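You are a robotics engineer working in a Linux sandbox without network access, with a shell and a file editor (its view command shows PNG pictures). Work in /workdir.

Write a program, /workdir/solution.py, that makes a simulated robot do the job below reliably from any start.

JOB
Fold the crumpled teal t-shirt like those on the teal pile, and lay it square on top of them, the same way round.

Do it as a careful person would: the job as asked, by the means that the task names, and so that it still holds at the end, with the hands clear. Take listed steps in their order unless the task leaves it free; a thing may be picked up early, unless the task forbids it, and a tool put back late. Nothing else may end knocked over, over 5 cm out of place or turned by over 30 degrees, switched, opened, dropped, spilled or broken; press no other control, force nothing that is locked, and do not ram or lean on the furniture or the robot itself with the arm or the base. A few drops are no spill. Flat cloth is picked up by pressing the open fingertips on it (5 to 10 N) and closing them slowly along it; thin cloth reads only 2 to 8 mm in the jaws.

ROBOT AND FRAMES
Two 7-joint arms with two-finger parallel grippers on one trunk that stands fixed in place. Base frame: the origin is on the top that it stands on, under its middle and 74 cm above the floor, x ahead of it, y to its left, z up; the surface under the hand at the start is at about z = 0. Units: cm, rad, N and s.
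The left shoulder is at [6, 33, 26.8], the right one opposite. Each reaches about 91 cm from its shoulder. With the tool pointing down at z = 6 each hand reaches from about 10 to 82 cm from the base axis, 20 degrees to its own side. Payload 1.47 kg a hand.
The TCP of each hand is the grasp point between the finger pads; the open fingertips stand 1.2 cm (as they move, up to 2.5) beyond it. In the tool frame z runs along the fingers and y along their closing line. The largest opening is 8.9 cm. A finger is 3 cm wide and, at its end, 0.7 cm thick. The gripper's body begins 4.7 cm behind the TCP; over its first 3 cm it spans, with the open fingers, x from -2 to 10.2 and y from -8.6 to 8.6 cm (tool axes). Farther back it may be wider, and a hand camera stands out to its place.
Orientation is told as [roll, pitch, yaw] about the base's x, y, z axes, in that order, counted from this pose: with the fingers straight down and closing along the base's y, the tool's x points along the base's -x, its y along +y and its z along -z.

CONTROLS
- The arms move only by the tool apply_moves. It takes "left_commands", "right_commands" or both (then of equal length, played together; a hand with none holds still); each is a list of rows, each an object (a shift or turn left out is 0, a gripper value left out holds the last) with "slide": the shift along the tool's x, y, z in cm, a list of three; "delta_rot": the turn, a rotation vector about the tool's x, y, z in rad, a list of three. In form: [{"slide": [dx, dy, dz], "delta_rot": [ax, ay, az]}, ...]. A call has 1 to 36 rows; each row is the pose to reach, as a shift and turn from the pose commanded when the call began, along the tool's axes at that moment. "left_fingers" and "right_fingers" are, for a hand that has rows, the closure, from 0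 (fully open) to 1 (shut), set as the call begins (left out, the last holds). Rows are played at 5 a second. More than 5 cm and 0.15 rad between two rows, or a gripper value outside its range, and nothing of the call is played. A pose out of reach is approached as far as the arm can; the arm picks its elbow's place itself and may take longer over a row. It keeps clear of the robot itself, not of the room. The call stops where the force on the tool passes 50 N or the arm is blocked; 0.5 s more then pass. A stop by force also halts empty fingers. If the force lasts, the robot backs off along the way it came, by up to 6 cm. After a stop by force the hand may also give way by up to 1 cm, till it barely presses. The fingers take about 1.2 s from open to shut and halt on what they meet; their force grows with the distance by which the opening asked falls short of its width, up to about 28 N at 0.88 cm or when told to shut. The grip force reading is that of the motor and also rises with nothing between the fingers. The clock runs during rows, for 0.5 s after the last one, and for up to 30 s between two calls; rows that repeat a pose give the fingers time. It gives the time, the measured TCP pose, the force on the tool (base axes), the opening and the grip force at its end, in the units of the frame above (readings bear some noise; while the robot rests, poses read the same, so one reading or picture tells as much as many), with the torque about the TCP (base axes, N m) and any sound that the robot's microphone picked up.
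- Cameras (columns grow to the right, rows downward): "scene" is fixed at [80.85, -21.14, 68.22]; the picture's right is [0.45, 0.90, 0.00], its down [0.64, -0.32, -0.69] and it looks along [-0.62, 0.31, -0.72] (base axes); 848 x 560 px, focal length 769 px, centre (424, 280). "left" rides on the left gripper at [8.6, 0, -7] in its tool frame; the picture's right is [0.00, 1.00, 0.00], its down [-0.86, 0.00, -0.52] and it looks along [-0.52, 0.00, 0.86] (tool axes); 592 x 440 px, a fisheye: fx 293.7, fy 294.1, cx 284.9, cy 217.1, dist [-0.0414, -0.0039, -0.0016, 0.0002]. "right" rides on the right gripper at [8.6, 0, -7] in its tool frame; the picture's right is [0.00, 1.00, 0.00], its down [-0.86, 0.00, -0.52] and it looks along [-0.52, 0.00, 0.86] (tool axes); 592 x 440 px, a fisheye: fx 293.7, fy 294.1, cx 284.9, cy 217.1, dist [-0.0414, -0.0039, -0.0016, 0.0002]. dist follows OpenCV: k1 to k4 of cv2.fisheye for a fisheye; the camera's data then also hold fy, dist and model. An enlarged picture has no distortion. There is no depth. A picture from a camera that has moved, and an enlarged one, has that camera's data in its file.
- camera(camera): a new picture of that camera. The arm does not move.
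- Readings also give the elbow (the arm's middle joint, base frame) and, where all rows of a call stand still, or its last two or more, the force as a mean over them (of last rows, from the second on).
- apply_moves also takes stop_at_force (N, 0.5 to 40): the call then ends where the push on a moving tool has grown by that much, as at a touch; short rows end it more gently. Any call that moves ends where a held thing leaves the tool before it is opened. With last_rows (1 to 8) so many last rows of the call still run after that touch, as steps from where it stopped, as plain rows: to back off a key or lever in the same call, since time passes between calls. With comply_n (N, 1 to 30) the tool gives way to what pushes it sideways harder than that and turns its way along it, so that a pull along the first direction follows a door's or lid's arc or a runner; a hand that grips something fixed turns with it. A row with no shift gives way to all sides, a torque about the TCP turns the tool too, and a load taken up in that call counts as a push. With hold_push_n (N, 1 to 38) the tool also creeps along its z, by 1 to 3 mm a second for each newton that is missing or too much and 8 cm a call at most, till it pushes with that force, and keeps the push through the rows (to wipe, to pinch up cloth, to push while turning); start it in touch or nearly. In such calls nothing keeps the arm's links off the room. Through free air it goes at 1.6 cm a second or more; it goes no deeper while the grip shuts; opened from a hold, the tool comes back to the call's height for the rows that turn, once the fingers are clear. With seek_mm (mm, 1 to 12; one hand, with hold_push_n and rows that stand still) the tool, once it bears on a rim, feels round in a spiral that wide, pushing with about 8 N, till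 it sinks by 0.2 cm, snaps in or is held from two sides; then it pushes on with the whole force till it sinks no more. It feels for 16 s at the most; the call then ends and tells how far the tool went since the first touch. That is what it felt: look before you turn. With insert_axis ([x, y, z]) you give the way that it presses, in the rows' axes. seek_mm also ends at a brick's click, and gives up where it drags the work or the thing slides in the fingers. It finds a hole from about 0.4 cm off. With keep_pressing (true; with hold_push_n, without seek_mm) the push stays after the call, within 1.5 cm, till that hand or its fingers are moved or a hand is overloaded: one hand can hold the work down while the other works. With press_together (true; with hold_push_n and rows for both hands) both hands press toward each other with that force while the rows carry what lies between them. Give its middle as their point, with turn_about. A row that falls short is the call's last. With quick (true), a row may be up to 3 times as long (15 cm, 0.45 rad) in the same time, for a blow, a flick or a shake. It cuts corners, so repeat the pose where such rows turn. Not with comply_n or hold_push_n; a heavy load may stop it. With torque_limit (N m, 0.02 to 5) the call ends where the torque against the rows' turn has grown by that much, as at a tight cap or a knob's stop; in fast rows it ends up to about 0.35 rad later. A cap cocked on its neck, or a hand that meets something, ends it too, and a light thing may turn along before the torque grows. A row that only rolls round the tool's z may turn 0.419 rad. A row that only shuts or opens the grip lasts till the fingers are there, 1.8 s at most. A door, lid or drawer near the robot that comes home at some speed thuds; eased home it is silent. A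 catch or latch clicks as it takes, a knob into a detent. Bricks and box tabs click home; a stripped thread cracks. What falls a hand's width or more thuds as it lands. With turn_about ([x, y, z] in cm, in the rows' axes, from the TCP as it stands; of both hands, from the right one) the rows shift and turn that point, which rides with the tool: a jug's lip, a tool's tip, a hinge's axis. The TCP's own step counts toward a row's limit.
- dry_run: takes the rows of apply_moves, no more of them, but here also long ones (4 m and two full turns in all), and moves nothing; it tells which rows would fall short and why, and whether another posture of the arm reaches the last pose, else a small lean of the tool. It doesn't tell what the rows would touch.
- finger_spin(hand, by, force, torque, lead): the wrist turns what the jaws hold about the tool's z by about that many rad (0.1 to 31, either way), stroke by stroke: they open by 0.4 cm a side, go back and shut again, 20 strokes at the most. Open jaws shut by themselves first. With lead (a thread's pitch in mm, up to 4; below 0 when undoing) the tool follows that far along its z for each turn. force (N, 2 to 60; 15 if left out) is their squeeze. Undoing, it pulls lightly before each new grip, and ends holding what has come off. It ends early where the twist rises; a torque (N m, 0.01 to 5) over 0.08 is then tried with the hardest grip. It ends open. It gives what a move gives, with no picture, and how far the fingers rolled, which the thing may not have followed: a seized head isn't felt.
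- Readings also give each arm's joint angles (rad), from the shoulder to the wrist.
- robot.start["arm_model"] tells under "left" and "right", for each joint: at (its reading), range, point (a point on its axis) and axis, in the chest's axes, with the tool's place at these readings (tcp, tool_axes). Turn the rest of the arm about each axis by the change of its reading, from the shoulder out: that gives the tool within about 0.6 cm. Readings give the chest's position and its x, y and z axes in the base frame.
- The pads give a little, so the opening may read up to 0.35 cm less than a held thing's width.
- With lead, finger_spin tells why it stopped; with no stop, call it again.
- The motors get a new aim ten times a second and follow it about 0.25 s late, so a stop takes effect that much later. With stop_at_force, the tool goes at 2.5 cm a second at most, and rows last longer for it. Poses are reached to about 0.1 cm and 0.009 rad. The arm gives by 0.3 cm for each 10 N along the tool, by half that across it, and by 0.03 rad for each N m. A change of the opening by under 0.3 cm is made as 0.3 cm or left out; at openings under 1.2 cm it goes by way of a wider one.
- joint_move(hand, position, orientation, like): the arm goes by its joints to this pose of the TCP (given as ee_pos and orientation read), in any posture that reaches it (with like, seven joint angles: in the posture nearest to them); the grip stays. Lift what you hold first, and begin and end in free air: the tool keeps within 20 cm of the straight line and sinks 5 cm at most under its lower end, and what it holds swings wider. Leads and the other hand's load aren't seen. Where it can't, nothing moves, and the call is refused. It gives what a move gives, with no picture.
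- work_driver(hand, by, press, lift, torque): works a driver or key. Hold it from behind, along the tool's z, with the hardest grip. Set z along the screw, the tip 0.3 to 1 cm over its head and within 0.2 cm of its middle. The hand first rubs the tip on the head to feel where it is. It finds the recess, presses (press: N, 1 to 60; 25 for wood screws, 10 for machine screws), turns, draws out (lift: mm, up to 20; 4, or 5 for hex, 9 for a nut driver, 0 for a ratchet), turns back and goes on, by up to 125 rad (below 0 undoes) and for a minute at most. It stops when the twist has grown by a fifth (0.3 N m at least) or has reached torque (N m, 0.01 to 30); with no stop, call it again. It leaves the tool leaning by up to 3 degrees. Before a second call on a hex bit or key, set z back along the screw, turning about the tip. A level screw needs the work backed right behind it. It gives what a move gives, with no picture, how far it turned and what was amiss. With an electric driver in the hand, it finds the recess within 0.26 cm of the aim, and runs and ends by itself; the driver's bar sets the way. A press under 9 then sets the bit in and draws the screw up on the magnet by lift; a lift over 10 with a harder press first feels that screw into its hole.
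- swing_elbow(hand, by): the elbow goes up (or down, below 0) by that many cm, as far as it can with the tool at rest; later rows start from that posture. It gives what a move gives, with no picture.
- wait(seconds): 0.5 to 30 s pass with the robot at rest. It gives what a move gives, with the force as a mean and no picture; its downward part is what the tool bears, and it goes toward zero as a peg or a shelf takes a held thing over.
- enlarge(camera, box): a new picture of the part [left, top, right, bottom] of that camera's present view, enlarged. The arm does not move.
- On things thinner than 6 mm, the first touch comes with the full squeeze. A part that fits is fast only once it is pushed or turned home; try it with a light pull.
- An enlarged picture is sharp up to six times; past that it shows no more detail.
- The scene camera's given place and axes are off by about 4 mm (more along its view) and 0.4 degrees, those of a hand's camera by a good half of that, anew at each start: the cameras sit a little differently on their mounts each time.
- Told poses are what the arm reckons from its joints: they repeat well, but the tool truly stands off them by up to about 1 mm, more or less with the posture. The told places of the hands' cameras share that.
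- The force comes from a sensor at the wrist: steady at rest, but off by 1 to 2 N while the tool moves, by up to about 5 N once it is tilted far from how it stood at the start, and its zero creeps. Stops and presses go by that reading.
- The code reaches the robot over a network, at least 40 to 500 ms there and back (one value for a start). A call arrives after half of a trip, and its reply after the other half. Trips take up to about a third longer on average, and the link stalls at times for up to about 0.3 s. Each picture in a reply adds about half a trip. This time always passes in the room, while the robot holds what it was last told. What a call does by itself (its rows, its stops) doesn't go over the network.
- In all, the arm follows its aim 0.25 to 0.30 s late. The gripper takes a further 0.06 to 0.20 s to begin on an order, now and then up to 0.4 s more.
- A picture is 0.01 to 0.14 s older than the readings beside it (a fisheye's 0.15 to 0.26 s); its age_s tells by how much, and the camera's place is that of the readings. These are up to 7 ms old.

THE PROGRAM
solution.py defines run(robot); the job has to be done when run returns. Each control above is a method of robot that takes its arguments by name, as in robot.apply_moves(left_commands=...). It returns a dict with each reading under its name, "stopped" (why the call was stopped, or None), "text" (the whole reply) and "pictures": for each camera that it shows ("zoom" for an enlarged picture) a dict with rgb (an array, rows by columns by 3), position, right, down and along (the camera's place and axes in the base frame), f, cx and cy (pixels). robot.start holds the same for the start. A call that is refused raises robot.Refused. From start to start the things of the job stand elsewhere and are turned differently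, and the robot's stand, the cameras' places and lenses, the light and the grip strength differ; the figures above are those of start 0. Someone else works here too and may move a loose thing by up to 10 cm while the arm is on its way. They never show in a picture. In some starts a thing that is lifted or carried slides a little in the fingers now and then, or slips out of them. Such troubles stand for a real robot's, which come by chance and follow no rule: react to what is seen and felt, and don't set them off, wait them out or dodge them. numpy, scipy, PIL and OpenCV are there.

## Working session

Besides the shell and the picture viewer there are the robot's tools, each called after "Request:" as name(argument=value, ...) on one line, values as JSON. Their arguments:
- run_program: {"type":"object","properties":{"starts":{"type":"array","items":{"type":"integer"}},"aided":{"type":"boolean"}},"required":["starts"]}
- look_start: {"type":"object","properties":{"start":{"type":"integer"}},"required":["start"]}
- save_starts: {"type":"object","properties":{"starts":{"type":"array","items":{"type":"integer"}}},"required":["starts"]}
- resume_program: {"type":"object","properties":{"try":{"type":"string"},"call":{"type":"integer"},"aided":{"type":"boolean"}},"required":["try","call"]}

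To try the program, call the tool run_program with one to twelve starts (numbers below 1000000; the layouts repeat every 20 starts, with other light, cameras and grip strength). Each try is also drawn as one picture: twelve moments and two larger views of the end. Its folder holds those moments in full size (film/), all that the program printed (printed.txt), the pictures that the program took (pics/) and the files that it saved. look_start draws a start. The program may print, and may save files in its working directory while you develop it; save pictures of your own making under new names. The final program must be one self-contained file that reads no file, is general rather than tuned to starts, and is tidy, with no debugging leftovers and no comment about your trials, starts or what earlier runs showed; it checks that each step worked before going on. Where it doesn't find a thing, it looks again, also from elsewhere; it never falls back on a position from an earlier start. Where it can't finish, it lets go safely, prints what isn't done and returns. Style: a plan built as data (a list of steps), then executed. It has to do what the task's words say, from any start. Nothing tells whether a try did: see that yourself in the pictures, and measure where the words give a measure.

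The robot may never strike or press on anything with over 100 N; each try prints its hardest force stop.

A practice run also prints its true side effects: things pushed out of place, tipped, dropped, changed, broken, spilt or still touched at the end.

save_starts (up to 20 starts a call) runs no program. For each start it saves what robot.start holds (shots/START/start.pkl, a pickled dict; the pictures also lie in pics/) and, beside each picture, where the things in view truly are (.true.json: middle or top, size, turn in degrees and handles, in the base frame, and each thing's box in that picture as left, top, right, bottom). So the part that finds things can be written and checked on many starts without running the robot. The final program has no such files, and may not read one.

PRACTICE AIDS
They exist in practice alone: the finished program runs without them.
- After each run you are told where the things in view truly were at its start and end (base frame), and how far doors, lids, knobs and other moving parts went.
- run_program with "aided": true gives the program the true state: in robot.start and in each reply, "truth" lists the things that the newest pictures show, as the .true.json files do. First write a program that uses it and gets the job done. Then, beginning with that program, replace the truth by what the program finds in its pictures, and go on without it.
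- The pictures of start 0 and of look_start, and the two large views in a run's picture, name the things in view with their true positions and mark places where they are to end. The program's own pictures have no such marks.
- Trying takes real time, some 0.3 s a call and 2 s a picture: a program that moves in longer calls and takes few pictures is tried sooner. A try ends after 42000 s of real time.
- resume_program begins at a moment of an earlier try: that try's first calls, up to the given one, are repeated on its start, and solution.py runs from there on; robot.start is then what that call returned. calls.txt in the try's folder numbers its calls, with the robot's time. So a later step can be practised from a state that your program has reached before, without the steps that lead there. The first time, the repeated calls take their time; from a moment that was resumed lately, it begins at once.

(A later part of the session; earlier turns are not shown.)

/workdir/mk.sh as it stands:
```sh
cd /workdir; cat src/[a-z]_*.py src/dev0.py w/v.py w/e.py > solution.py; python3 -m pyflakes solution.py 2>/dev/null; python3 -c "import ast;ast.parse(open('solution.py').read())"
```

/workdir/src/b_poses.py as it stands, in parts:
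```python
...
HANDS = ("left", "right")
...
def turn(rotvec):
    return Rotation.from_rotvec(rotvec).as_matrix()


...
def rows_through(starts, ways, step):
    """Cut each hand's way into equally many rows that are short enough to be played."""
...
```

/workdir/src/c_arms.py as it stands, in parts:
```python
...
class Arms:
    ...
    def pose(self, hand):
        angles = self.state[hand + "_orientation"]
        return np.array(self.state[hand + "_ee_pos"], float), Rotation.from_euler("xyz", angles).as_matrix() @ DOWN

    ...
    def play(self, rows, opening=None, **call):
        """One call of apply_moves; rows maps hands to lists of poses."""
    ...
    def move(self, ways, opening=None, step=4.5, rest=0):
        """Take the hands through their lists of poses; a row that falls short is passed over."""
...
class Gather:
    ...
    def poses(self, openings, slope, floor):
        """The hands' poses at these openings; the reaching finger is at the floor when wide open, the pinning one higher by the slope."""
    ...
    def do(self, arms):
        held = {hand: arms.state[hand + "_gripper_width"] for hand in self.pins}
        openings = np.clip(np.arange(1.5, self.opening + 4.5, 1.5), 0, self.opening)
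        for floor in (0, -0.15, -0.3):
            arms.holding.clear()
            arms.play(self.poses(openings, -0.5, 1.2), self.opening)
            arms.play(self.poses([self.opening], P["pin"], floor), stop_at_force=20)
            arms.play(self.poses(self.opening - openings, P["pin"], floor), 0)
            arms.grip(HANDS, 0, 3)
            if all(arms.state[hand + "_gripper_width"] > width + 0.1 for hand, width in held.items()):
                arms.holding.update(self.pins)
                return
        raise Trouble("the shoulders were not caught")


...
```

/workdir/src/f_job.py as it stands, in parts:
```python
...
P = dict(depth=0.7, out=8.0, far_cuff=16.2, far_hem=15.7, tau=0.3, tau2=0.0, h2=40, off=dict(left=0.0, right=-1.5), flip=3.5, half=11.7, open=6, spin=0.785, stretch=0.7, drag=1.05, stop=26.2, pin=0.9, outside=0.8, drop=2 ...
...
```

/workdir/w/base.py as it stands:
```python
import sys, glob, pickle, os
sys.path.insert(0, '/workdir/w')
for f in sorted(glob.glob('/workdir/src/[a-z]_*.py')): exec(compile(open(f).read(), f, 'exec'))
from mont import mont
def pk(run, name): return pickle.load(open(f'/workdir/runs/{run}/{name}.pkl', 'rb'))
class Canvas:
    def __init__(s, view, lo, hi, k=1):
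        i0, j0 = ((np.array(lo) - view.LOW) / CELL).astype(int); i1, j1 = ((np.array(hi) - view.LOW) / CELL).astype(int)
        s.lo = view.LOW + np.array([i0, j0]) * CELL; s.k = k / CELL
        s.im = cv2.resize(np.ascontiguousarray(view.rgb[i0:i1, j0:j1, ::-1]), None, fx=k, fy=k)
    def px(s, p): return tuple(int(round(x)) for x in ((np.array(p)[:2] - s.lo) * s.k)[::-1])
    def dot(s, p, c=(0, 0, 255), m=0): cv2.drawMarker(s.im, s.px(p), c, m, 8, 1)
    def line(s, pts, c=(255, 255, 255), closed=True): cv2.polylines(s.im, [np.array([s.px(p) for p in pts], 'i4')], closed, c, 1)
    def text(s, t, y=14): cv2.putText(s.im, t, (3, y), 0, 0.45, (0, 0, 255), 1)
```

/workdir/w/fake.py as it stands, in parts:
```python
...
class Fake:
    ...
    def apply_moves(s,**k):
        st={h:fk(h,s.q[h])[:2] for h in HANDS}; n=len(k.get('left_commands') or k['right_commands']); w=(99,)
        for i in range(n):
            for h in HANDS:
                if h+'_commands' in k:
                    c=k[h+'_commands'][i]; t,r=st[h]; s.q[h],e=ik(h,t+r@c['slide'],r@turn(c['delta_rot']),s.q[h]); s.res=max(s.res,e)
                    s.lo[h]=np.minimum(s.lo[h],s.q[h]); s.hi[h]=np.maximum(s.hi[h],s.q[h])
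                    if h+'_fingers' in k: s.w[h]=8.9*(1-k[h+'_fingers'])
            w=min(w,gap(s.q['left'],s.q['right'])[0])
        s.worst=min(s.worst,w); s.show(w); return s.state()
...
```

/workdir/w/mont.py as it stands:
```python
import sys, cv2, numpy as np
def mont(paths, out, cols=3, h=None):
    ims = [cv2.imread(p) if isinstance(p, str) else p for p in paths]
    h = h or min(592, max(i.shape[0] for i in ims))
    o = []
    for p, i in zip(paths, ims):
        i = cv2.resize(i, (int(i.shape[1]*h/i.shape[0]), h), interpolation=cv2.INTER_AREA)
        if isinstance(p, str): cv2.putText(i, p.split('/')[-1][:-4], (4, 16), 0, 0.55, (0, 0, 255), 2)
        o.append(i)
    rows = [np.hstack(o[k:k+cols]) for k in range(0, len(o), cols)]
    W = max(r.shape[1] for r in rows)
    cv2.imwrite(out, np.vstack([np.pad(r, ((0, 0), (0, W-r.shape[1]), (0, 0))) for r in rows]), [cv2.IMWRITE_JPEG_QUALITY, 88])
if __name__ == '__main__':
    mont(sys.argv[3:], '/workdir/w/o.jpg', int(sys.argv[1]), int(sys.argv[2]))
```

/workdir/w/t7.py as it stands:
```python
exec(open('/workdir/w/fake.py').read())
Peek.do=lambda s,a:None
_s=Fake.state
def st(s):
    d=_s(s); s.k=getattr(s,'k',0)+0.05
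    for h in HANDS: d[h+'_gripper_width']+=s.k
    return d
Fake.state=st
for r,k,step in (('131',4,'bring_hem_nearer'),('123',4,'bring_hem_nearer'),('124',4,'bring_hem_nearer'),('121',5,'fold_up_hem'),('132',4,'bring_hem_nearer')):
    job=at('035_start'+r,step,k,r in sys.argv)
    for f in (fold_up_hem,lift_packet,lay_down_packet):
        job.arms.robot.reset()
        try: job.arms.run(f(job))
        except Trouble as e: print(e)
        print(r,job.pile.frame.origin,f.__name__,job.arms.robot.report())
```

```bash
cd /workdir; python3 - <<'EOF'
s=open('src/c_arms.py').read()
s=s.replace('''            arms.play(self.poses(openings, -0.5, 1.2), self.opening)
            arms.play(self.poses([self.opening], P["pin"], floor), stop_at_force=20)
''','''            arms.play(self.poses(openings, 0, 1.3), self.opening)
            arms.play(rows_through({hand: arms.pose(hand) for hand in HANDS}, self.poses([self.opening], P["pin"], floor), 1), stop_at_force=20)
''')
open('src/c_arms.py','w').write(s)
s=open('w/fake.py').read()
s=s.replace("c=k[h+'_commands'][i];","c=k[h+'_commands'][i]; b=k[h+'_commands'][i-1] if i else dict(slide=[0,0,0],delta_rot=[0,0,0]); assert np.linalg.norm(np.subtract(c['slide'],b['slide']))<(14.9 if k.get('quick') else 4.98) and Rotation.from_matrix(turn(c['delta_rot'])@turn(b['delta_rot']).T).magnitude()<(0.44 if k.get('quick') else 0.148),'row %d too long'%i;")
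open('w/fake.py','w').write(s)
EOF
python3 w/t7.py 2>&1 | grep -v "^pins" | cut -c1-100 | tail -7;  tail -4 runs/037_start123/log.txt | sed 's/ j[-0-9.,]* e[-0-9,]*//g; s/pile (.*box/box/' | cut -c1-290; sh mk.sh
```

```text
    arms.play(self.poses(openings, 0, 1.3), self.opening)
    ~~~~~~~~~^^^^^^^^^^^^^^^^^^^^^^^^^^^^^^^^^^^^^^^^^^^^
  File "/workdir/src/c_arms.py", line 33, in play
    self.state = self.robot.apply_moves(**call)
                 ~~~~~~~~~~~~~~~~~~~~~~^^^^^^^^
  File "<string>", line 22, in apply_moves
AssertionError: row 0 too long
   TRUTH  [[53.5, 17.0, 2.3], [34.9, 17.3, 2.1], [46.0, 9.4, 1.8], [39.7, 13.1, 0.8]] neck [42.3, 23.4, 0.2] open 0.3 top 3.9 box [[29.1, 22.1, 0.8], [30.2, -12.1, 2.6], [58.0, -9.8, 2.0], [58.2, 21.3, 1.2]] [43.7, 4.8, 1.2]
== lift_packet
pins {'left': array([32.27, 15.19]), 'right': array([55.67, 14.95])} seams {'left': array([32.36, 23.4 ]), 'right': array([55.75, 22.6 ])} jaw 8.9
#23 t=165 apply 32.3,19.5,2.7 o-0.05,0.00,3.13 F-0.4,-0.1,0.6 w8.88 g0 | 55.6,19.3,2.5 o-0.04,0.07,-2.95 F-0.4,-0.4,1.6 w8.88 g0
```

```bash
cd /workdir; python3 - <<'EOF'
s=open('src/c_arms.py').read()
s=s.replace('''            arms.play(self.poses(openings, 0, 1.3), self.opening)
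''','''            arms.move(self.poses(openings, 0, 1.2), self.opening)
''').replace('arms.play(self.poses(self.opening - openings, P["pin"], floor), 0)','arms.move(self.poses(self.opening - openings, P["pin"], floor), 0)')
open('src/c_arms.py','w').write(s)
EOF
python3 w/t7.py 2>&1 | grep -v "^pins" | cut -c1-100 | tail -7; sh mk.sh; cat runs/037_start123/calls.txt | tail -4
```

```text
124 [47. 50.] lay_down_packet gap 16.4 cam hand res 0.0 | l j2 -0.2 j4 2.6 j6 0.4 j7 -2.9..-2.2 | r 
121 [42. 35.] fold_up_hem gap 13.5 hand fore res 0.0 | l j2 -0.5 j4 2.8 j6 0.2 j7 -2.0..1.1 | r j2 -
121 [42. 35.] lift_packet gap 11.3 hand fore res 0.0 | l j2 -0.2 j4 2.7 j6 0.3 j7 -0.9..1.1 | r j2 0
121 [42. 35.] lay_down_packet gap 14.8 cam hand res 0.0 | l j2 1.4 j4 2.9 j6 1.7 j7 -1.2..-0.9 | r j
132 [37. 45.] fold_up_hem gap 12.0 hand fore res 0.0 | l j2 -0.6 j4 2.9 j6 0.5 j7 -2.1..1.1 | r j2 -
132 [37. 45.] lift_packet gap 12.3 cam hand res 0.0 | l j2 -0.7 j4 2.9 j6 0.3 j7 -2.1..0.4 | r j2 0.
132 [37. 45.] lay_down_packet gap 13.9 col wr res 0.0 | l j2 -0.6 j4 2.9 j6 0.4 j7 -2.6..-2.1 | r j2
111 162.2 s camera
112 162.5 s camera
113 162.7 s camera
114 165.1 s apply_moves
```

Request:
resume_program(try="035_start123", call=91, aided=true)

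```text
start 123: the program ran to its end; ended at 203 s after 52 calls; force stops 0; side effects: none; picture: runs/038_start123/film.png
truly, at the start (base frame, cm): teal t-shirt middle [51.4, -4.4, 2.0], its own corners (two of the hem, then the upper outer ends) [[64.6, -3.5, 0.2], [60.6, -0.2, 0.2], [59.9, -3.4, 0.5], [55.6, 1.3, 6.8]], the middle of its top edge [46.0, -28.6, 0.8], 26% lying open; folded teal t-shirt middle [47.0, 45.0, 2.9], turned 91.0 degrees; folded teal t-shirt middle [46.4, 45.7, 0.9], turned 89.0 degrees
truly, at the end (base frame, cm): teal t-shirt middle [50.3, 44.6, 5.1], its own corners (two of the hem, then the upper outer ends) [[34.3, 35.8, 4.3], [38.2, 51.7, 4.9], [49.6, 43.6, 4.4], [45.0, 46.6, 4.9]], the middle of its top edge [33.0, 45.8, 4.1], 29% lying open; folded teal t-shirt middle [46.6, 45.0, 2.9], turned 91.0 degrees; folded teal t-shirt middle [46.0, 45.7, 0.9], turned 89.0 degrees
```

```bash
cd /workdir; sed -n '/== fold_up_hem/,$p' runs/038_start123/log.txt | sed 's/ j[-0-9.,]* e[-0-9,]*//g; s/pile (.*box/box/' | cut -c1-290 | tail -32 | head -27; python3 w/fin.py runs/038_start123; cp w/o.jpg w/o1.jpg; python3 w/mont.py 4 330 $(ls runs/038_start123/pics/*scene.png | tail -9 | sed -n '1p;3,7p') $(ls runs/038_start123/pics/*right.png | tail -2) w/o1.jpg
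```

```text
#11 t=146 apply 30.6,-6.7,24.5 o0.00,0.00,1.55 F-0.8,0.5,0.1 w4.43 g0 | 56.9,-40.2,24.5 o-0.01,-0.00,-1.57 F0.0,0.1,0.0 w4.4 g0
#12 t=149 apply 29.8,-41.1,7.8 o-0.11,0.48,2.35 F-0.3,0.6,0.8 w3.65 g0 | 57.1,-40.4,7.6 o-0.10,0.00,-2.37 F-0.1,0.0,-0.2 w3.59 g0
#15 t=152 apply 29.6,-41.2,3.0 o-0.10,0.48,2.35 F-0.1,0.8,2.3 w3.65 g0 | 57.0,-40.4,2.8 o-0.10,0.01,-2.37 F0.2,0.3,2.1 w3.65 g0
#16 t=154 apply 29.7,-41.2,3.0 o-0.10,0.48,2.34 F-0.5,0.4,4.4 w0.19 g28 | 57.0,-40.3,2.9 o-0.10,0.00,-2.37 F-1.8,1.4,6.6 w0.35 g28
#17 t=161 apply 31.9,15.3,3.6 o-0.00,0.00,3.14 F-0.3,0.6,1.4 w0.19 g28 | 55.6,14.9,3.7 o-0.01,-0.00,-2.95 F-0.5,-0.1,4.2 w0.35 g28
   TRUTH peek [[51.4, 14.5, 3.2], [35.1, 15.6, 2.3], [45.9, 9.3, 1.9], [39.7, 12.9, 0.8]] neck [42.2, 23.3, 0.2] open 0.3 top 4.9 box [[28.9, 21.8, 0.9], [30.2, -11.2, 2.6], [58.3, -9.3, 2.5], [57.8, 20.8, 1.9]] [43.7, 4.8, 1.2]
   TRUTH  [[51.4, 14.5, 3.2], [35.1, 15.6, 2.3], [45.9, 9.3, 1.9], [39.7, 12.9, 0.8]] neck [42.2, 23.3, 0.2] open 0.3 top 4.9 box [[28.9, 21.8, 0.9], [30.2, -11.2, 2.6], [58.3, -9.3, 2.5], [57.8, 20.8, 1.9]] [43.7, 4.8, 1.2]
== lift_packet
pins {'left': array([32.27, 15.19]), 'right': array([55.67, 14.95])} seams {'left': array([32.36, 23.4 ]), 'right': array([55.75, 22.6 ])} jaw 8.9
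#22 t=164 apply 32.3,19.6,2.4 o0.00,-0.00,3.13 F0.0,0.5,0.4 w8.88 g0 | 55.5,19.3,2.3 o0.01,0.10,-2.95 F0.1,-0.8,2.5 w8.88 g0
#23 t=165 apply 32.4,19.8,1.7 o0.10,0.01,3.13 F0.0,0.3,2.1 w8.88 g0 | 55.6,19.5,1.9 o0.10,0.18,-2.95 F-1.0,-0.7,3.2 w8.88 g0
#24 t=168 apply 32.4,15.9,3.1 o0.10,0.00,3.13 F0.9,1.2,5.6 w0.73 g23 | 55.2,15.6,3.4 o0.10,0.18,-2.95 F-0.2,-0.2,5.8 w0.76 g26
#25 t=169 apply 32.4,15.9,3.1 o0.10,0.00,3.13 F0.9,1.1,5.6 w0.73 g23 | 55.2,15.6,3.4 o0.10,0.18,-2.95 F-0.3,0.1,5.5 w0.76 g26
   TRUTH peek [[53.3, 14.7, 4.3], [35.3, 14.7, 2.2], [46.2, 8.5, 1.9], [39.9, 12.2, 0.8]] neck [42.3, 17.1, 1.9] open 0.25 top 4.8 box [[29.7, 16.1, 0.1], [30.3, -11.7, 2.4], [58.3, -10.1, 2.4], [59.3, 15.7, 1.1]] [44.0, 4.0, 1.2]
#29 t=175 apply 46.8,53.4,39.3 o-0.20,-0.00,1.58 F-0.6,-0.7,-0.6 w0.65 g22 | 46.6,29.2,38.6 o-0.51,-0.27,1.80 F-0.2,1.0,-0.9 w0.73 g25
   TRUTH  [[44.9, 31.4, 40.1], [44.9, 49.8, 35.3], [44.8, 39.7, 25.9], [46.9, 45.1, 30.5]] neck [48.1, 42.6, 38.7] open 0.07 top 40.1 box [[42.8, 56.3, 9.9], [47.3, 27.0, 35.6], [51.0, 28.4, 11.1], [47.7, 56.1, 36.4]] [46.9, 42.0, 24.1]
== lay_down_packet
#31 t=180 apply 57.5,56.3,35.5 o-0.40,0.00,1.57 F-0.7,-1.8,0.2 w0.65 g21 | 56.3,31.8,33.3 o-1.54,-0.57,2.08 F-0.3,2.0,-0.2 w0.73 g25
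#32 t=181 apply 67.0,56.4,26.8 o-0.40,0.00,1.57 F-0.4,-1.6,0.9 w0.65 g21 | 65.7,31.9,24.5 o-1.54,-0.57,2.09 F0.1,2.5,0.1 w0.73 g25
   TRUTH peek [[63.7, 33.8, 25.5], [65.5, 52.9, 22.2], [65.9, 43.6, 12.1], [68.3, 46.7, 17.7]] neck [67.4, 45.2, 26.2] open 0.1 top 27.4 box [[66.8, 58.1, 26.3], [66.6, 30.4, 23.3], [75.6, 30.5, 1.1], [73.6, 58.4, -2.3]] [69.2, 44.7, 11.9]
#36 t=186 apply 38.3,56.4,8.4 o-0.35,-0.00,1.58 F0.3,0.1,0.9 w0.65 g21 | 38.4,32.9,8.7 o-0.36,0.05,1.76 F0.7,0.7,2.5 w0.68 g24
   TRUTH peek [[37.0, 35.7, 9.1], [38.5, 51.8, 5.1], [49.6, 43.6, 4.4], [45.2, 46.7, 4.9]] neck [39.6, 46.0, 7.8] open 0.25 top 9.2 box [[38.1, 58.1, 8.1], [39.5, 29.9, 7.3], [64.8, 29.8, 5.5], [65.6, 59.2, 3.9]] [51.1, 44.6, 5.3]
#40 t=188 apply 38.3,56.3,8.4 o-0.35,-0.00,1.58 F-0.1,0.6,0.1 w1.97 g0 | 38.4,32.9,8.5 o-0.35,0.06,1.76 F-0.1,-0.1,0.2 w2.0 g0
#41 t=189 apply 37.5,56.4,8.2 o0.10,0.00,1.57 F0.1,0.3,0.3 w5.97 g0 | 37.3,32.6,8.2 o-0.01,-0.17,1.78 F-0.2,0.0,0.1 w5.99 g0
   TRUTH peek [[34.5, 35.7, 4.7], [38.4, 51.8, 4.8], [49.7, 43.6, 4.4], [45.1, 46.6, 4.9]] neck [33.4, 45.9, 4.2] open 0.28 top 8.5 box [[35.2, 57.5, 5.5], [37.0, 30.4, 8.0], [64.8, 29.7, 5.4], [65.6, 59.2, 3.8]] [51.0, 44.6, 5.2]
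#45 t=192 apply 31.0,56.4,9.3 o0.15,-0.00,1.57 F-0.2,0.2,0.1 w5.97 g0 | 30.9,32.7,9.3 o0.09,-0.11,1.77 F0.2,-0.2,-0.4 w5.99 g0
#46 t=195 apply 39.2,56.4,25.8 o0.00,0.01,1.57 F-0.5,0.6,0.5 w5.97 g0 | 38.9,32.4,25.6 o-0.17,-0.22,1.79 F0.0,-0.1,-0.1 w5.99 g0
038_start123 u -16.5..19.5 (36.0) v -15.6..14.4 (30.0) fill 0.90 h [5.4 6.  6.8] top 8.6 neck [-13.6   1. ]
```

View /workdir/w/o.jpg

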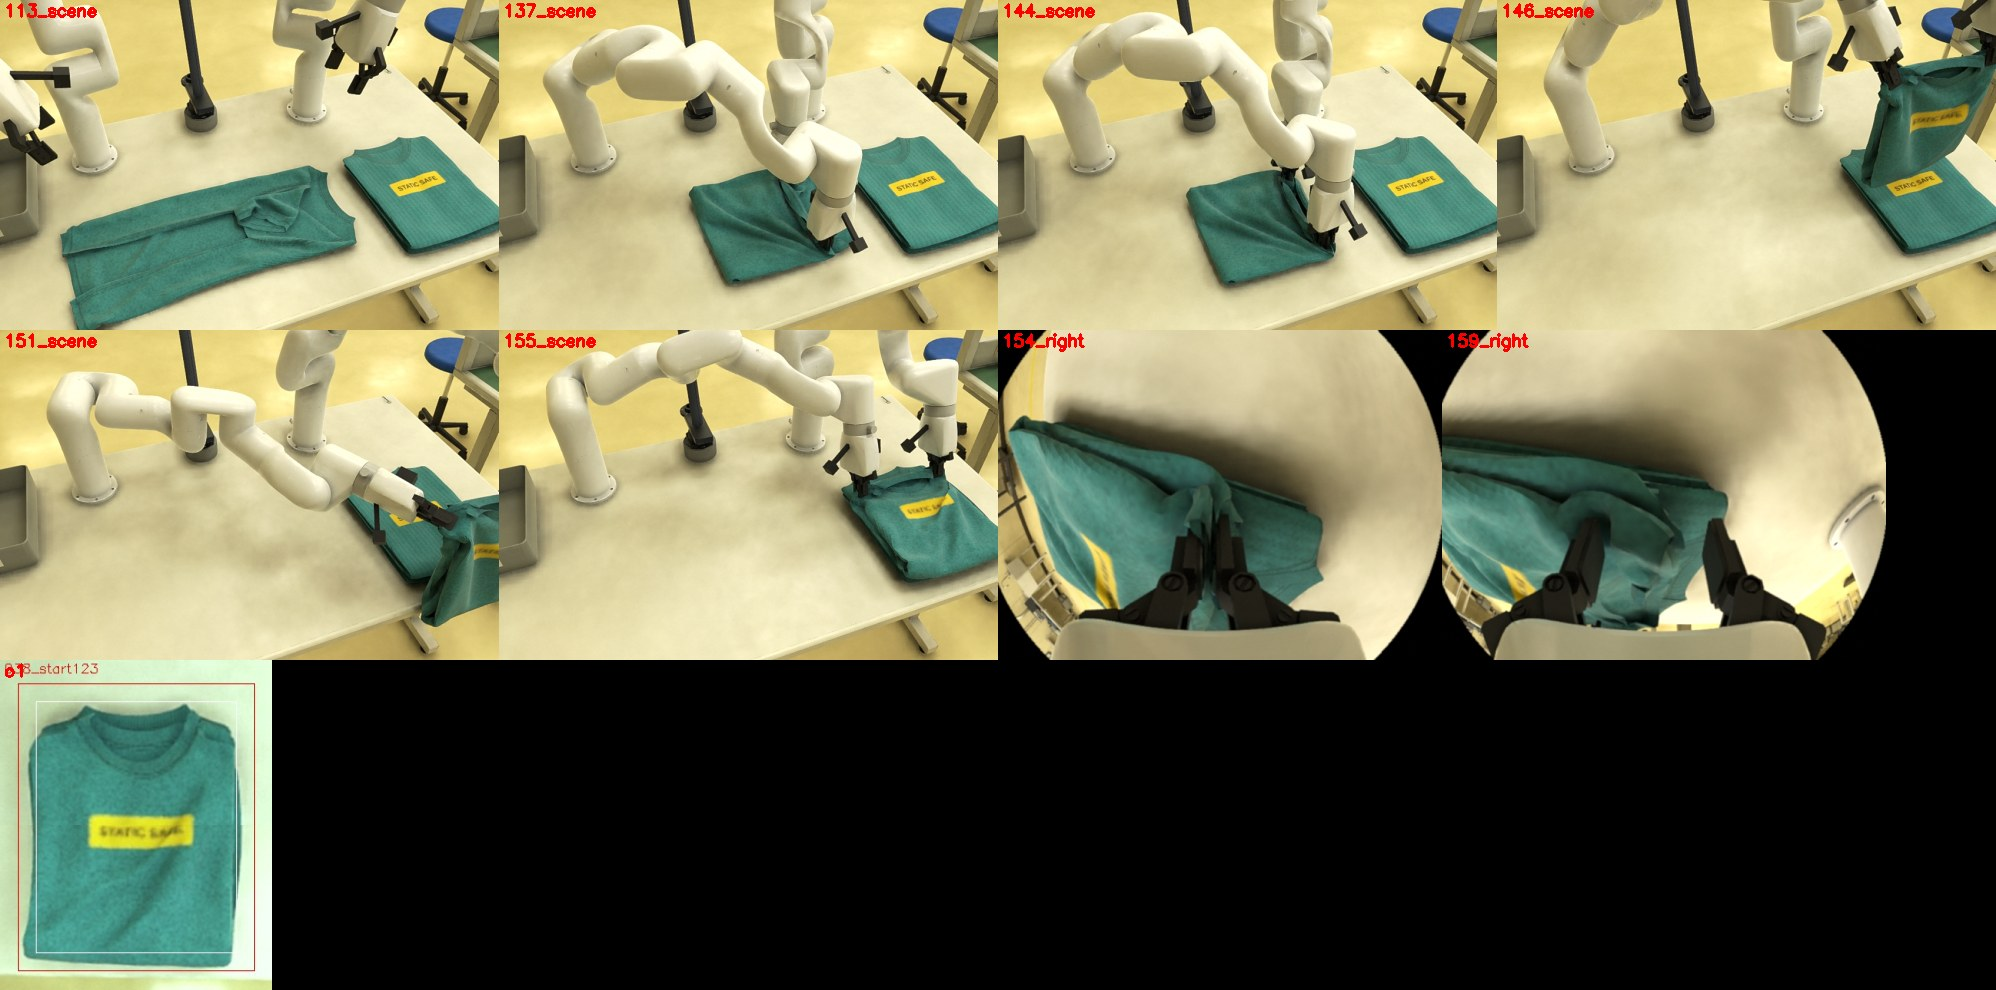

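```bash
cd /workdir && ls src w && wc -l src/*.py && cat src/a_head.py src/b_poses.py src/c_arms.py
```

```text
src:
a_head.py
b_poses.py
c_arms.py
d_see.py
dev0.py
e_read.py
f_job.py

w:
base.py
e.py
e_main.py
fake.py
fin.py
hp.py
hq.py
kin.py
lg.py
lib0.py
lk.py
ly.py
m_left.jpg
m_right.jpg
m_scene.jpg
mont.py
o.jpg
o1.jpg
o2.jpg
ov.py
pr.py
pv.py
see.py
st.py
t1.py
t2.py
t3.py
t4.py
t5.py
t6.py
t7.py
tv.py
v.py
vis.py
ws.py
   22 src/a_head.py
  143 src/b_poses.py
  232 src/c_arms.py
  141 src/d_see.py
   25 src/dev0.py
  102 src/e_read.py
  354 src/f_job.py
 1019 total
"""Fold the crumpled teal t-shirt and lay it square on the teal pile.

The shirt is hung up by a cuff and the hem corner below it, and laid face down beside the pile.
Both sides are folded in and the hem is folded up. The packet is then lifted by its fold, which
turns it face up as it is laid on the pile. Lengths are in cm, in the base frame.
"""
from dataclasses import dataclass

import cv2
import numpy as np
from scipy.ndimage import map_coordinates
from scipy.spatial.transform import Rotation


class Trouble(Exception):
    """A step did not work."""


class Moved(Trouble):
    """The shirt is no longer where it was seen."""


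# ------------------------------------------------------------------ poses
HANDS = ("left", "right")
SIDE = {"left": 1, "right": -1}
SHOULDER = {hand: np.array([6.0, 33.0 * side, 26.8]) for hand, side in SIDE.items()}
EASY_POSTURE = {"left": [0.5, -0.4, -0.1, 2.1, 0.2, 1.3, -1.2], "right": [0.2, -0.4, -0.2, 2.1, 0.0, 1.5, -1.5]}
DOWN = np.diag([-1.0, 1.0, -1.0])              # the tool's axes at zero roll, pitch and yaw
UP = np.array([0.0, 0.0, 1.0])
CAMERA = np.array([8.6, 0.0, -7.0])            # in the tool frame
WIDEST = 8.9
TIPS = 2.5                                     # shut fingertips beyond the TCP
WRIST = 24.7                                   # behind the TCP
ARM = 62.5                                     # from shoulder to wrist, nearly straight
HAND_BALLS = np.array([[0, 0, 0, 3], [0, 3, -8, 4.5], [0, -3, -8, 4.5], [*CAMERA, 2.3], [0, 0, -17, 5.5]])


def unit(v):
    return np.asarray(v, float) / np.linalg.norm(v)


def left_of(v):
    return np.array([-v[1], v[0]])


def heading(v):
    return np.arctan2(v[1], v[0])


def xyz(xy, z):
    return np.array([xy[0], xy[1], z], float)


def turn(rotvec):
    return Rotation.from_rotvec(rotvec).as_matrix()


def upright(yaw):
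    return turn(UP * yaw) @ DOWN


def closing_along(hand, line):
    """Upright axes whose fingers close along a level line, in the range that the wrist likes."""
    yaw = (heading(line) - np.pi / 2) * SIDE[hand] % np.pi
    return upright(yaw * SIDE[hand])


def lean(axes, toward, angle):
    """Tip the fingers toward a level direction."""
    return turn(np.cross(unit(xyz(toward, 0)), UP) * angle) @ axes


def strain(hand, tcp, axes):
    """How far from the shoulder the wrist has to be for this pose."""
    way = tcp - WRIST * axes[:, 2] - SHOULDER[hand]
    along = way @ axes[:, 2]
    return np.hypot(along, np.linalg.norm(way - along * axes[:, 2]) - 7.6)


def tips_at(hand, point, axes, toward=None):
    """The pose with the shut fingertips at a point, leaning as far as the arm's reach demands."""
    toward = point - SHOULDER[hand] if toward is None else toward
    for angle in np.arange(0, 1.31, 0.02):
        leaning = lean(axes, toward, angle)
        tcp = point - TIPS * leaning[:, 2]
        if strain(hand, tcp, leaning) <= ARM:
            break
    while tcp[2] < 22 and np.linalg.norm((tcp - WRIST * leaning[:, 2] - SHOULDER[hand])[:2]) < 25 and leaning[2, 2] < -0.8:
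        leaning = lean(leaning, SHOULDER[hand] - point, 0.02)
        tcp = point - TIPS * leaning[:, 2]
    return tcp, leaning


def reaches(hand, point, axes):
    return strain(hand, *tips_at(hand, point, axes)) <= ARM


def arc(hand, start, end, axes, tilt, z, rise=0.8, spin=0.0):
    """Poses that swing the fingertips over a fold line; z holds the first and last height."""
    radius, way = np.linalg.norm(end - start) / 2, []
    for part in np.linspace(0, 1, 9)[1:]:
        place = start + (end - start) * (1 - np.cos(np.pi * part)) / 2
        height = np.interp(part, [0, 0.5], z) + rise * radius * np.sin(np.pi * part)
        way.append(tips_at(hand, xyz(place, height), lean(turn(UP * spin * min(1, 2 * part)) @ axes, start - end, tilt * part ** 0.5)))
    return way


def tips_beyond(opening):
    return np.interp(opening, [2.7, 4.0, 5.3, 7.1, WIDEST], [TIPS, 2.4, 2.25, 1.85, 1.2])


def pinch_pose(hand, xy, axes, opening, floor):
    """The pose with the open fingertips astride a place and the lowest of them at a height."""
    sideways = left_of(axes[:2, 1])
    sideways = sideways * np.sign(sideways @ (xy - SHOULDER[hand][:2]))
    _, axes = tips_at(hand, xyz(xy, floor + 0.5), axes, sideways)
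    drop = abs(axes[2, 1]) * (opening / 2 + 0.5) + abs(axes[2, 0]) * 1.2
    return xyz(xy, floor + drop) - tips_beyond(opening) * axes[:, 2], axes


def rows_through(starts, ways, step):
    """Cut each hand's way into equally many rows that are short enough to be played."""
    rows = {hand: [starts[hand]] for hand in ways}
    for goals in zip(*ways.values()):
        legs = {}
        for hand, (tcp, axes) in zip(ways, goals):
            here, now = rows[hand][-1]
            legs[hand] = here, now, tcp - here, Rotation.from_matrix(axes @ now.T).as_rotvec()
        count = max(max(np.linalg.norm(shift) / step, np.linalg.norm(spin) / 0.13) for _, _, shift, spin in legs.values())
        for part in np.linspace(0, 1, int(count) + 2)[1:]:
            for hand, (here, now, shift, spin) in legs.items():
                rows[hand].append((here + shift * part, turn(spin * part) @ now))
    return {hand: way[1:] for hand, way in rows.items()}


def hand_gap(one, other):
    """The free space between two hands in these poses."""
    a, b = (tcp + HAND_BALLS[:, :3] @ axes.T for tcp, axes in (one, other))
    return (np.linalg.norm(a[:, None] - b, axis=2) - HAND_BALLS[:, 3] - HAND_BALLS[:, 3:]).min()


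@dataclass
class Frame:
    """Level axes on the table: u across the shirt, v along it toward its collar."""
    origin: np.ndarray
    u: np.ndarray

    @property
    def v(self):
        return left_of(self.u)

    def place(self, a, b):
        return self.origin + a * self.u + b * self.v

    def local(self, xy):
        return (xy - self.origin) @ np.column_stack([self.u, self.v])

    def axes(self, hand):
        """Upright, closing along u, with the camera on the side of the other hand."""
        return upright(heading(self.u) + SIDE[hand] * np.pi / 2)


BASE = Frame(np.zeros(2), np.array([1.0, 0.0]))


# ------------------------------------------------------------------ arms
class Arms:
    """The robot's controls in terms of base-frame poses, with a watch on what the hands hold."""

    def __init__(self, robot):
        self.robot = robot
        self.state = robot.start
        self.holding = set()

    def pose(self, hand):
        angles = self.state[hand + "_orientation"]
        return np.array(self.state[hand + "_ee_pos"], float), Rotation.from_euler("xyz", angles).as_matrix() @ DOWN

    def tips(self, hand):
        tcp, axes = self.pose(hand)
        return tcp + TIPS * axes[:, 2]

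    def has_cloth(self, hand):
        return self.state[hand + "_gripper_width"] > 0.05

    def play(self, rows, opening=None, **call):
        """One call of apply_moves; rows maps hands to lists of poses."""
        poses = [rows.get(hand) or [self.pose(hand)] * max(map(len, rows.values())) for hand in HANDS]
        gap_now = hand_gap(*map(self.pose, HANDS))
        if min(map(hand_gap, *poses)) < min(0.5, gap_now - 0.1):
            raise Trouble("the hands would meet")
        for hand, way in rows.items():
            tcp, axes = self.pose(hand)
            call[hand + "_commands"] = [{"slide": (axes.T @ (p - tcp)).tolist(),
                                         "delta_rot": Rotation.from_matrix(axes.T @ r).as_rotvec().tolist()} for p, r in way]
            if opening is not None:
                call[hand + "_fingers"] = 1 - opening / WIDEST
        self.state = self.robot.apply_moves(**call)
        lost = {hand for hand in self.holding if not self.has_cloth(hand)}
        self.holding -= lost
        if lost:
            raise Trouble("the cloth slipped out of the " + " and ".join(sorted(lost)) + " hand")
        if self.state["stopped"]:
            raise Trouble("a move was stopped: " + str(self.state["stopped"]))

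    def move(self, ways, opening=None, step=4.5, rest=0):
        """Take the hands through their lists of poses; a row that falls short is passed over."""
        misses = 0
        while True:
            rows = rows_through({hand: self.pose(hand) for hand in ways}, ways, step)
            rows = {hand: way + way[-1:] * rest for hand, way in rows.items()}
            count = len(next(iter(rows.values())))
            self.play({hand: way[:36] for hand, way in rows.items()}, opening)
            done = min(count, 36)
            if "out of reach" in self.state["text"]:
                misses += 1
                off = np.max([[np.linalg.norm(p - self.pose(hand)[0]) for p, _ in way[:36]] for hand, way in rows.items()], 0)
                done = len(off) - np.argmin(off[::-1])
                if off.min() > 3 or misses > 5:
                    raise Trouble("a pose is out of reach")
            if done >= count - rest:
                return
            ways = {hand: way[done:count - rest] for hand, way in rows.items()}
            opening, step = None, step + 0.1

    def grip(self, hands, opening, rows):
        self.play({hand: [self.pose(hand)] * rows for hand in hands}, opening)

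    def unwind(self, hand, posture=None):
        """Take an empty hand by its joints to an easy posture."""
        tcp, axes = self.pose(hand)
        way = tcp[:2] - SHOULDER[hand][:2]
        place = SHOULDER[hand][:2] + unit(way) * np.clip(np.linalg.norm(way), 35, 55)
        if tcp[2] < 14:
            self.move({hand: [(xyz(tcp, 15), axes)]})
        self.state = self.robot.joint_move(hand=hand, position=[*place, 32.0], like=posture or EASY_POSTURE[hand],
                                           orientation=[0, 0, SIDE[hand] * np.pi / 2])

    def awkward(self, hand):
        joints = self.state[hand + "_joint angles"]
        return abs(joints[1]) > 1.2 or abs(joints[2]) > 1.2 or abs(joints[4]) > 1.6 or not 0 < joints[5] < 2.6

    def picture(self, hand):
        return self.robot.camera(camera=hand)["pictures"][hand]

    def close_up(self, hand, point, half):
        """An enlarged picture of what lies within `half` of a point."""
        whole = self.picture(hand)
        u, v = project(whole, point)
        size = half * whole["f"] / np.linalg.norm(point - whole["position"])
        box = np.clip([u - size, v - size, u + size, v + size], 0, whole["rgb"].shape[1::-1] * 2)
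        return self.robot.enlarge(camera=hand, box=box.astype(int).tolist())["pictures"]["zoom"]

    def hover(self, spots, frame, height=38):
        """Hold the open hands' cameras over places on the table, as near as they reach."""
        ways = {}
        for hand, spot in spots.items():
            if self.awkward(hand):
                self.unwind(hand)
            axes = lean(frame.axes(hand), -SIDE[hand] * frame.v, 0.35)
            tcp = xyz(spot - (axes @ CAMERA)[:2], height)
            while strain(hand, tcp, axes) > ARM - 1:
                tcp = tcp - xyz(unit((tcp - SHOULDER[hand])[:2]), 0)
            ways[hand] = [(tcp, axes)]
        self.move(ways, WIDEST, rest=1)

    def look(self, spots, frame):
        self.hover(spots, frame)
        return [self.picture(hand) for hand in spots]

    def run(self, steps):
        for step in steps:
            step.do(self)


@dataclass
class Move:
    """Take the hands through lists of poses."""
    ways: dict
    opening: float = None
    step: float = 4.5
    rest: int = 0

    def do(self, arms):
        arms.move(self.ways, self.opening, self.step, self.rest)


@dataclass
class Pinch:
    """Come down on the cloth and shut the fingers, again if they catch too little or too much."""
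    spots: dict                                # hand: (place, tool axes)
    opening: float
    floor: float = 0.05                        # the height of the lowest fingertip
    deeper: float = 0.15
    thinnest: float = 0.0
    thickest: float = 2.0
    inward: tuple = (0, 0)                     # the way to more cloth
    sweep: dict = None                         # the hands' shift as they shut, so that one finger stands still
    shirt: object = None                       # as it was seen; it must still lie there

    def do(self, arms):
        floor, further = dict.fromkeys(self.spots, self.floor), 0
        for attempt in range(4):
            opening = self.opening + 2 * further
            poses = {hand: pinch_pose(hand, xy + np.multiply(self.inward, further), axes, opening, floor[hand])
                     for hand, (xy, axes) in self.spots.items() if hand not in arms.holding}
            if attempt:
                arms.grip(poses, 4, 1)
            arms.move({hand: [(tcp + 5 * UP, axes)] for hand, (tcp, axes) in poses.items()}, opening, rest=1)
            if self.shirt and not all(self.shirt.still_in(arms.picture(hand)) for hand in poses):
                raise Moved("the shirt has been moved")
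            arms.play({hand: [(tcp + rise * UP, axes) for rise in (2.5, 0)] for hand, (tcp, axes) in poses.items()}, stop_at_force=20)
            rise = max(0, tips_beyond(4.4) - tips_beyond(opening))
            closing = np.minimum(np.arange(1, opening * 0.67 + 3) / (opening * 0.67), 1)
            arms.play({hand: [(tcp + xyz(self.sweep[hand] * part if self.sweep else (0, 0), rise * min(1, 2 * part)), axes) for part in closing]
                       for hand, (tcp, axes) in poses.items()}, 0)
            weak = [hand for hand in poses if arms.has_cloth(hand) and arms.state[hand + "_grip_force"] < 15]
            if weak:
                arms.grip(weak, 0, 3)
            for hand in poses:
                width = arms.state[hand + "_gripper_width"]
                if not arms.has_cloth(hand):
                    floor[hand] -= self.deeper
                elif self.thinnest < width < self.thickest or attempt == 3:
                    arms.holding.add(hand)
                elif width >= self.thickest:
                    floor[hand] += 0.7 * self.deeper
            if arms.holding >= set(self.spots):
                return
            further = min(further + (1 if self.thinnest else 0.25), 2)
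        raise Trouble("the fingers did not catch the cloth")


@dataclass
class Gather:
    """Add the cloth that lies ahead to what the hands hold: one finger pins, the other reaches out and draws in."""
    pins: dict                                 # hand: (place, tool axes)
    ahead: np.ndarray
    opening: float

    def poses(self, openings, slope, floor):
        """The hands' poses at these openings; the reaching finger is at the floor when wide open, the pinning one higher by the slope."""
        ways = {}
        for hand, (place, axes) in self.pins.items():
            tcp, axes = pinch_pose(hand, place + self.ahead * self.opening / 2, lean(axes, -self.ahead, slope / self.opening), self.opening, floor)
            ways[hand] = [(tcp - xyz(self.ahead * (self.opening - max(w, 0.9)) / 2, 0) - (tips_beyond(w) - tips_beyond(self.opening)) * axes[:, 2], axes)
                          for w in openings]
        return ways

    def do(self, arms):
        held = {hand: arms.state[hand + "_gripper_width"] for hand in self.pins}
        openings = np.clip(np.arange(1.5, self.opening + 4.5, 1.5), 0, self.opening)
        for floor in (0, -0.15, -0.3):
            arms.holding.clear()
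            arms.move(self.poses(openings, 0, 1.2), self.opening)
            arms.play(rows_through({hand: arms.pose(hand) for hand in HANDS}, self.poses([self.opening], P["pin"], floor), 1), stop_at_force=20)
            arms.move(self.poses(self.opening - openings, P["pin"], floor), 0)
            arms.grip(HANDS, 0, 3)
            if all(arms.state[hand + "_gripper_width"] > width + 0.1 for hand, width in held.items()):
                arms.holding.update(self.pins)
                return
        raise Trouble("the shoulders were not caught")


@dataclass
class Tauten:
    """Draw the hands apart till the pull of the cloth between them has grown by so much."""
    pull: float
    shares: tuple = (1, 1)                     # cm a step, for the left and the right hand
    most: int = 8

    def do(self, arms):
        line = unit(xyz(arms.pose("left")[0] - arms.pose("right")[0], 0))
        pulls = []
        for _ in range(self.most):
            pulls.append(np.subtract(arms.state["right_ft_force"], arms.state["left_ft_force"]) @ line / 2)
            if pulls[-1] - min(pulls) > self.pull:
                return
            arms.move({hand: [(arms.pose(hand)[0] + SIDE[hand] * share * line, arms.pose(hand)[1])]
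                       for hand, share in zip(HANDS, self.shares)})


@dataclass
class Release:
    """Open the fingers a little, draw them out of the cloth and rise."""
    hands: tuple = HANDS
    opening: float = 3.1
    draw: bool = True

    def do(self, arms):
        arms.holding -= set(self.hands)
        arms.grip(self.hands, self.opening, 2 if self.opening < 4 else 4)
        poses = {hand: arms.pose(hand) for hand in self.hands}
        if self.draw:
            arms.move({hand: [(tcp - 4 * axes[:, 2] + rise * UP, axes) for rise in (0.5, 8)] for hand, (tcp, axes) in poses.items()})
```

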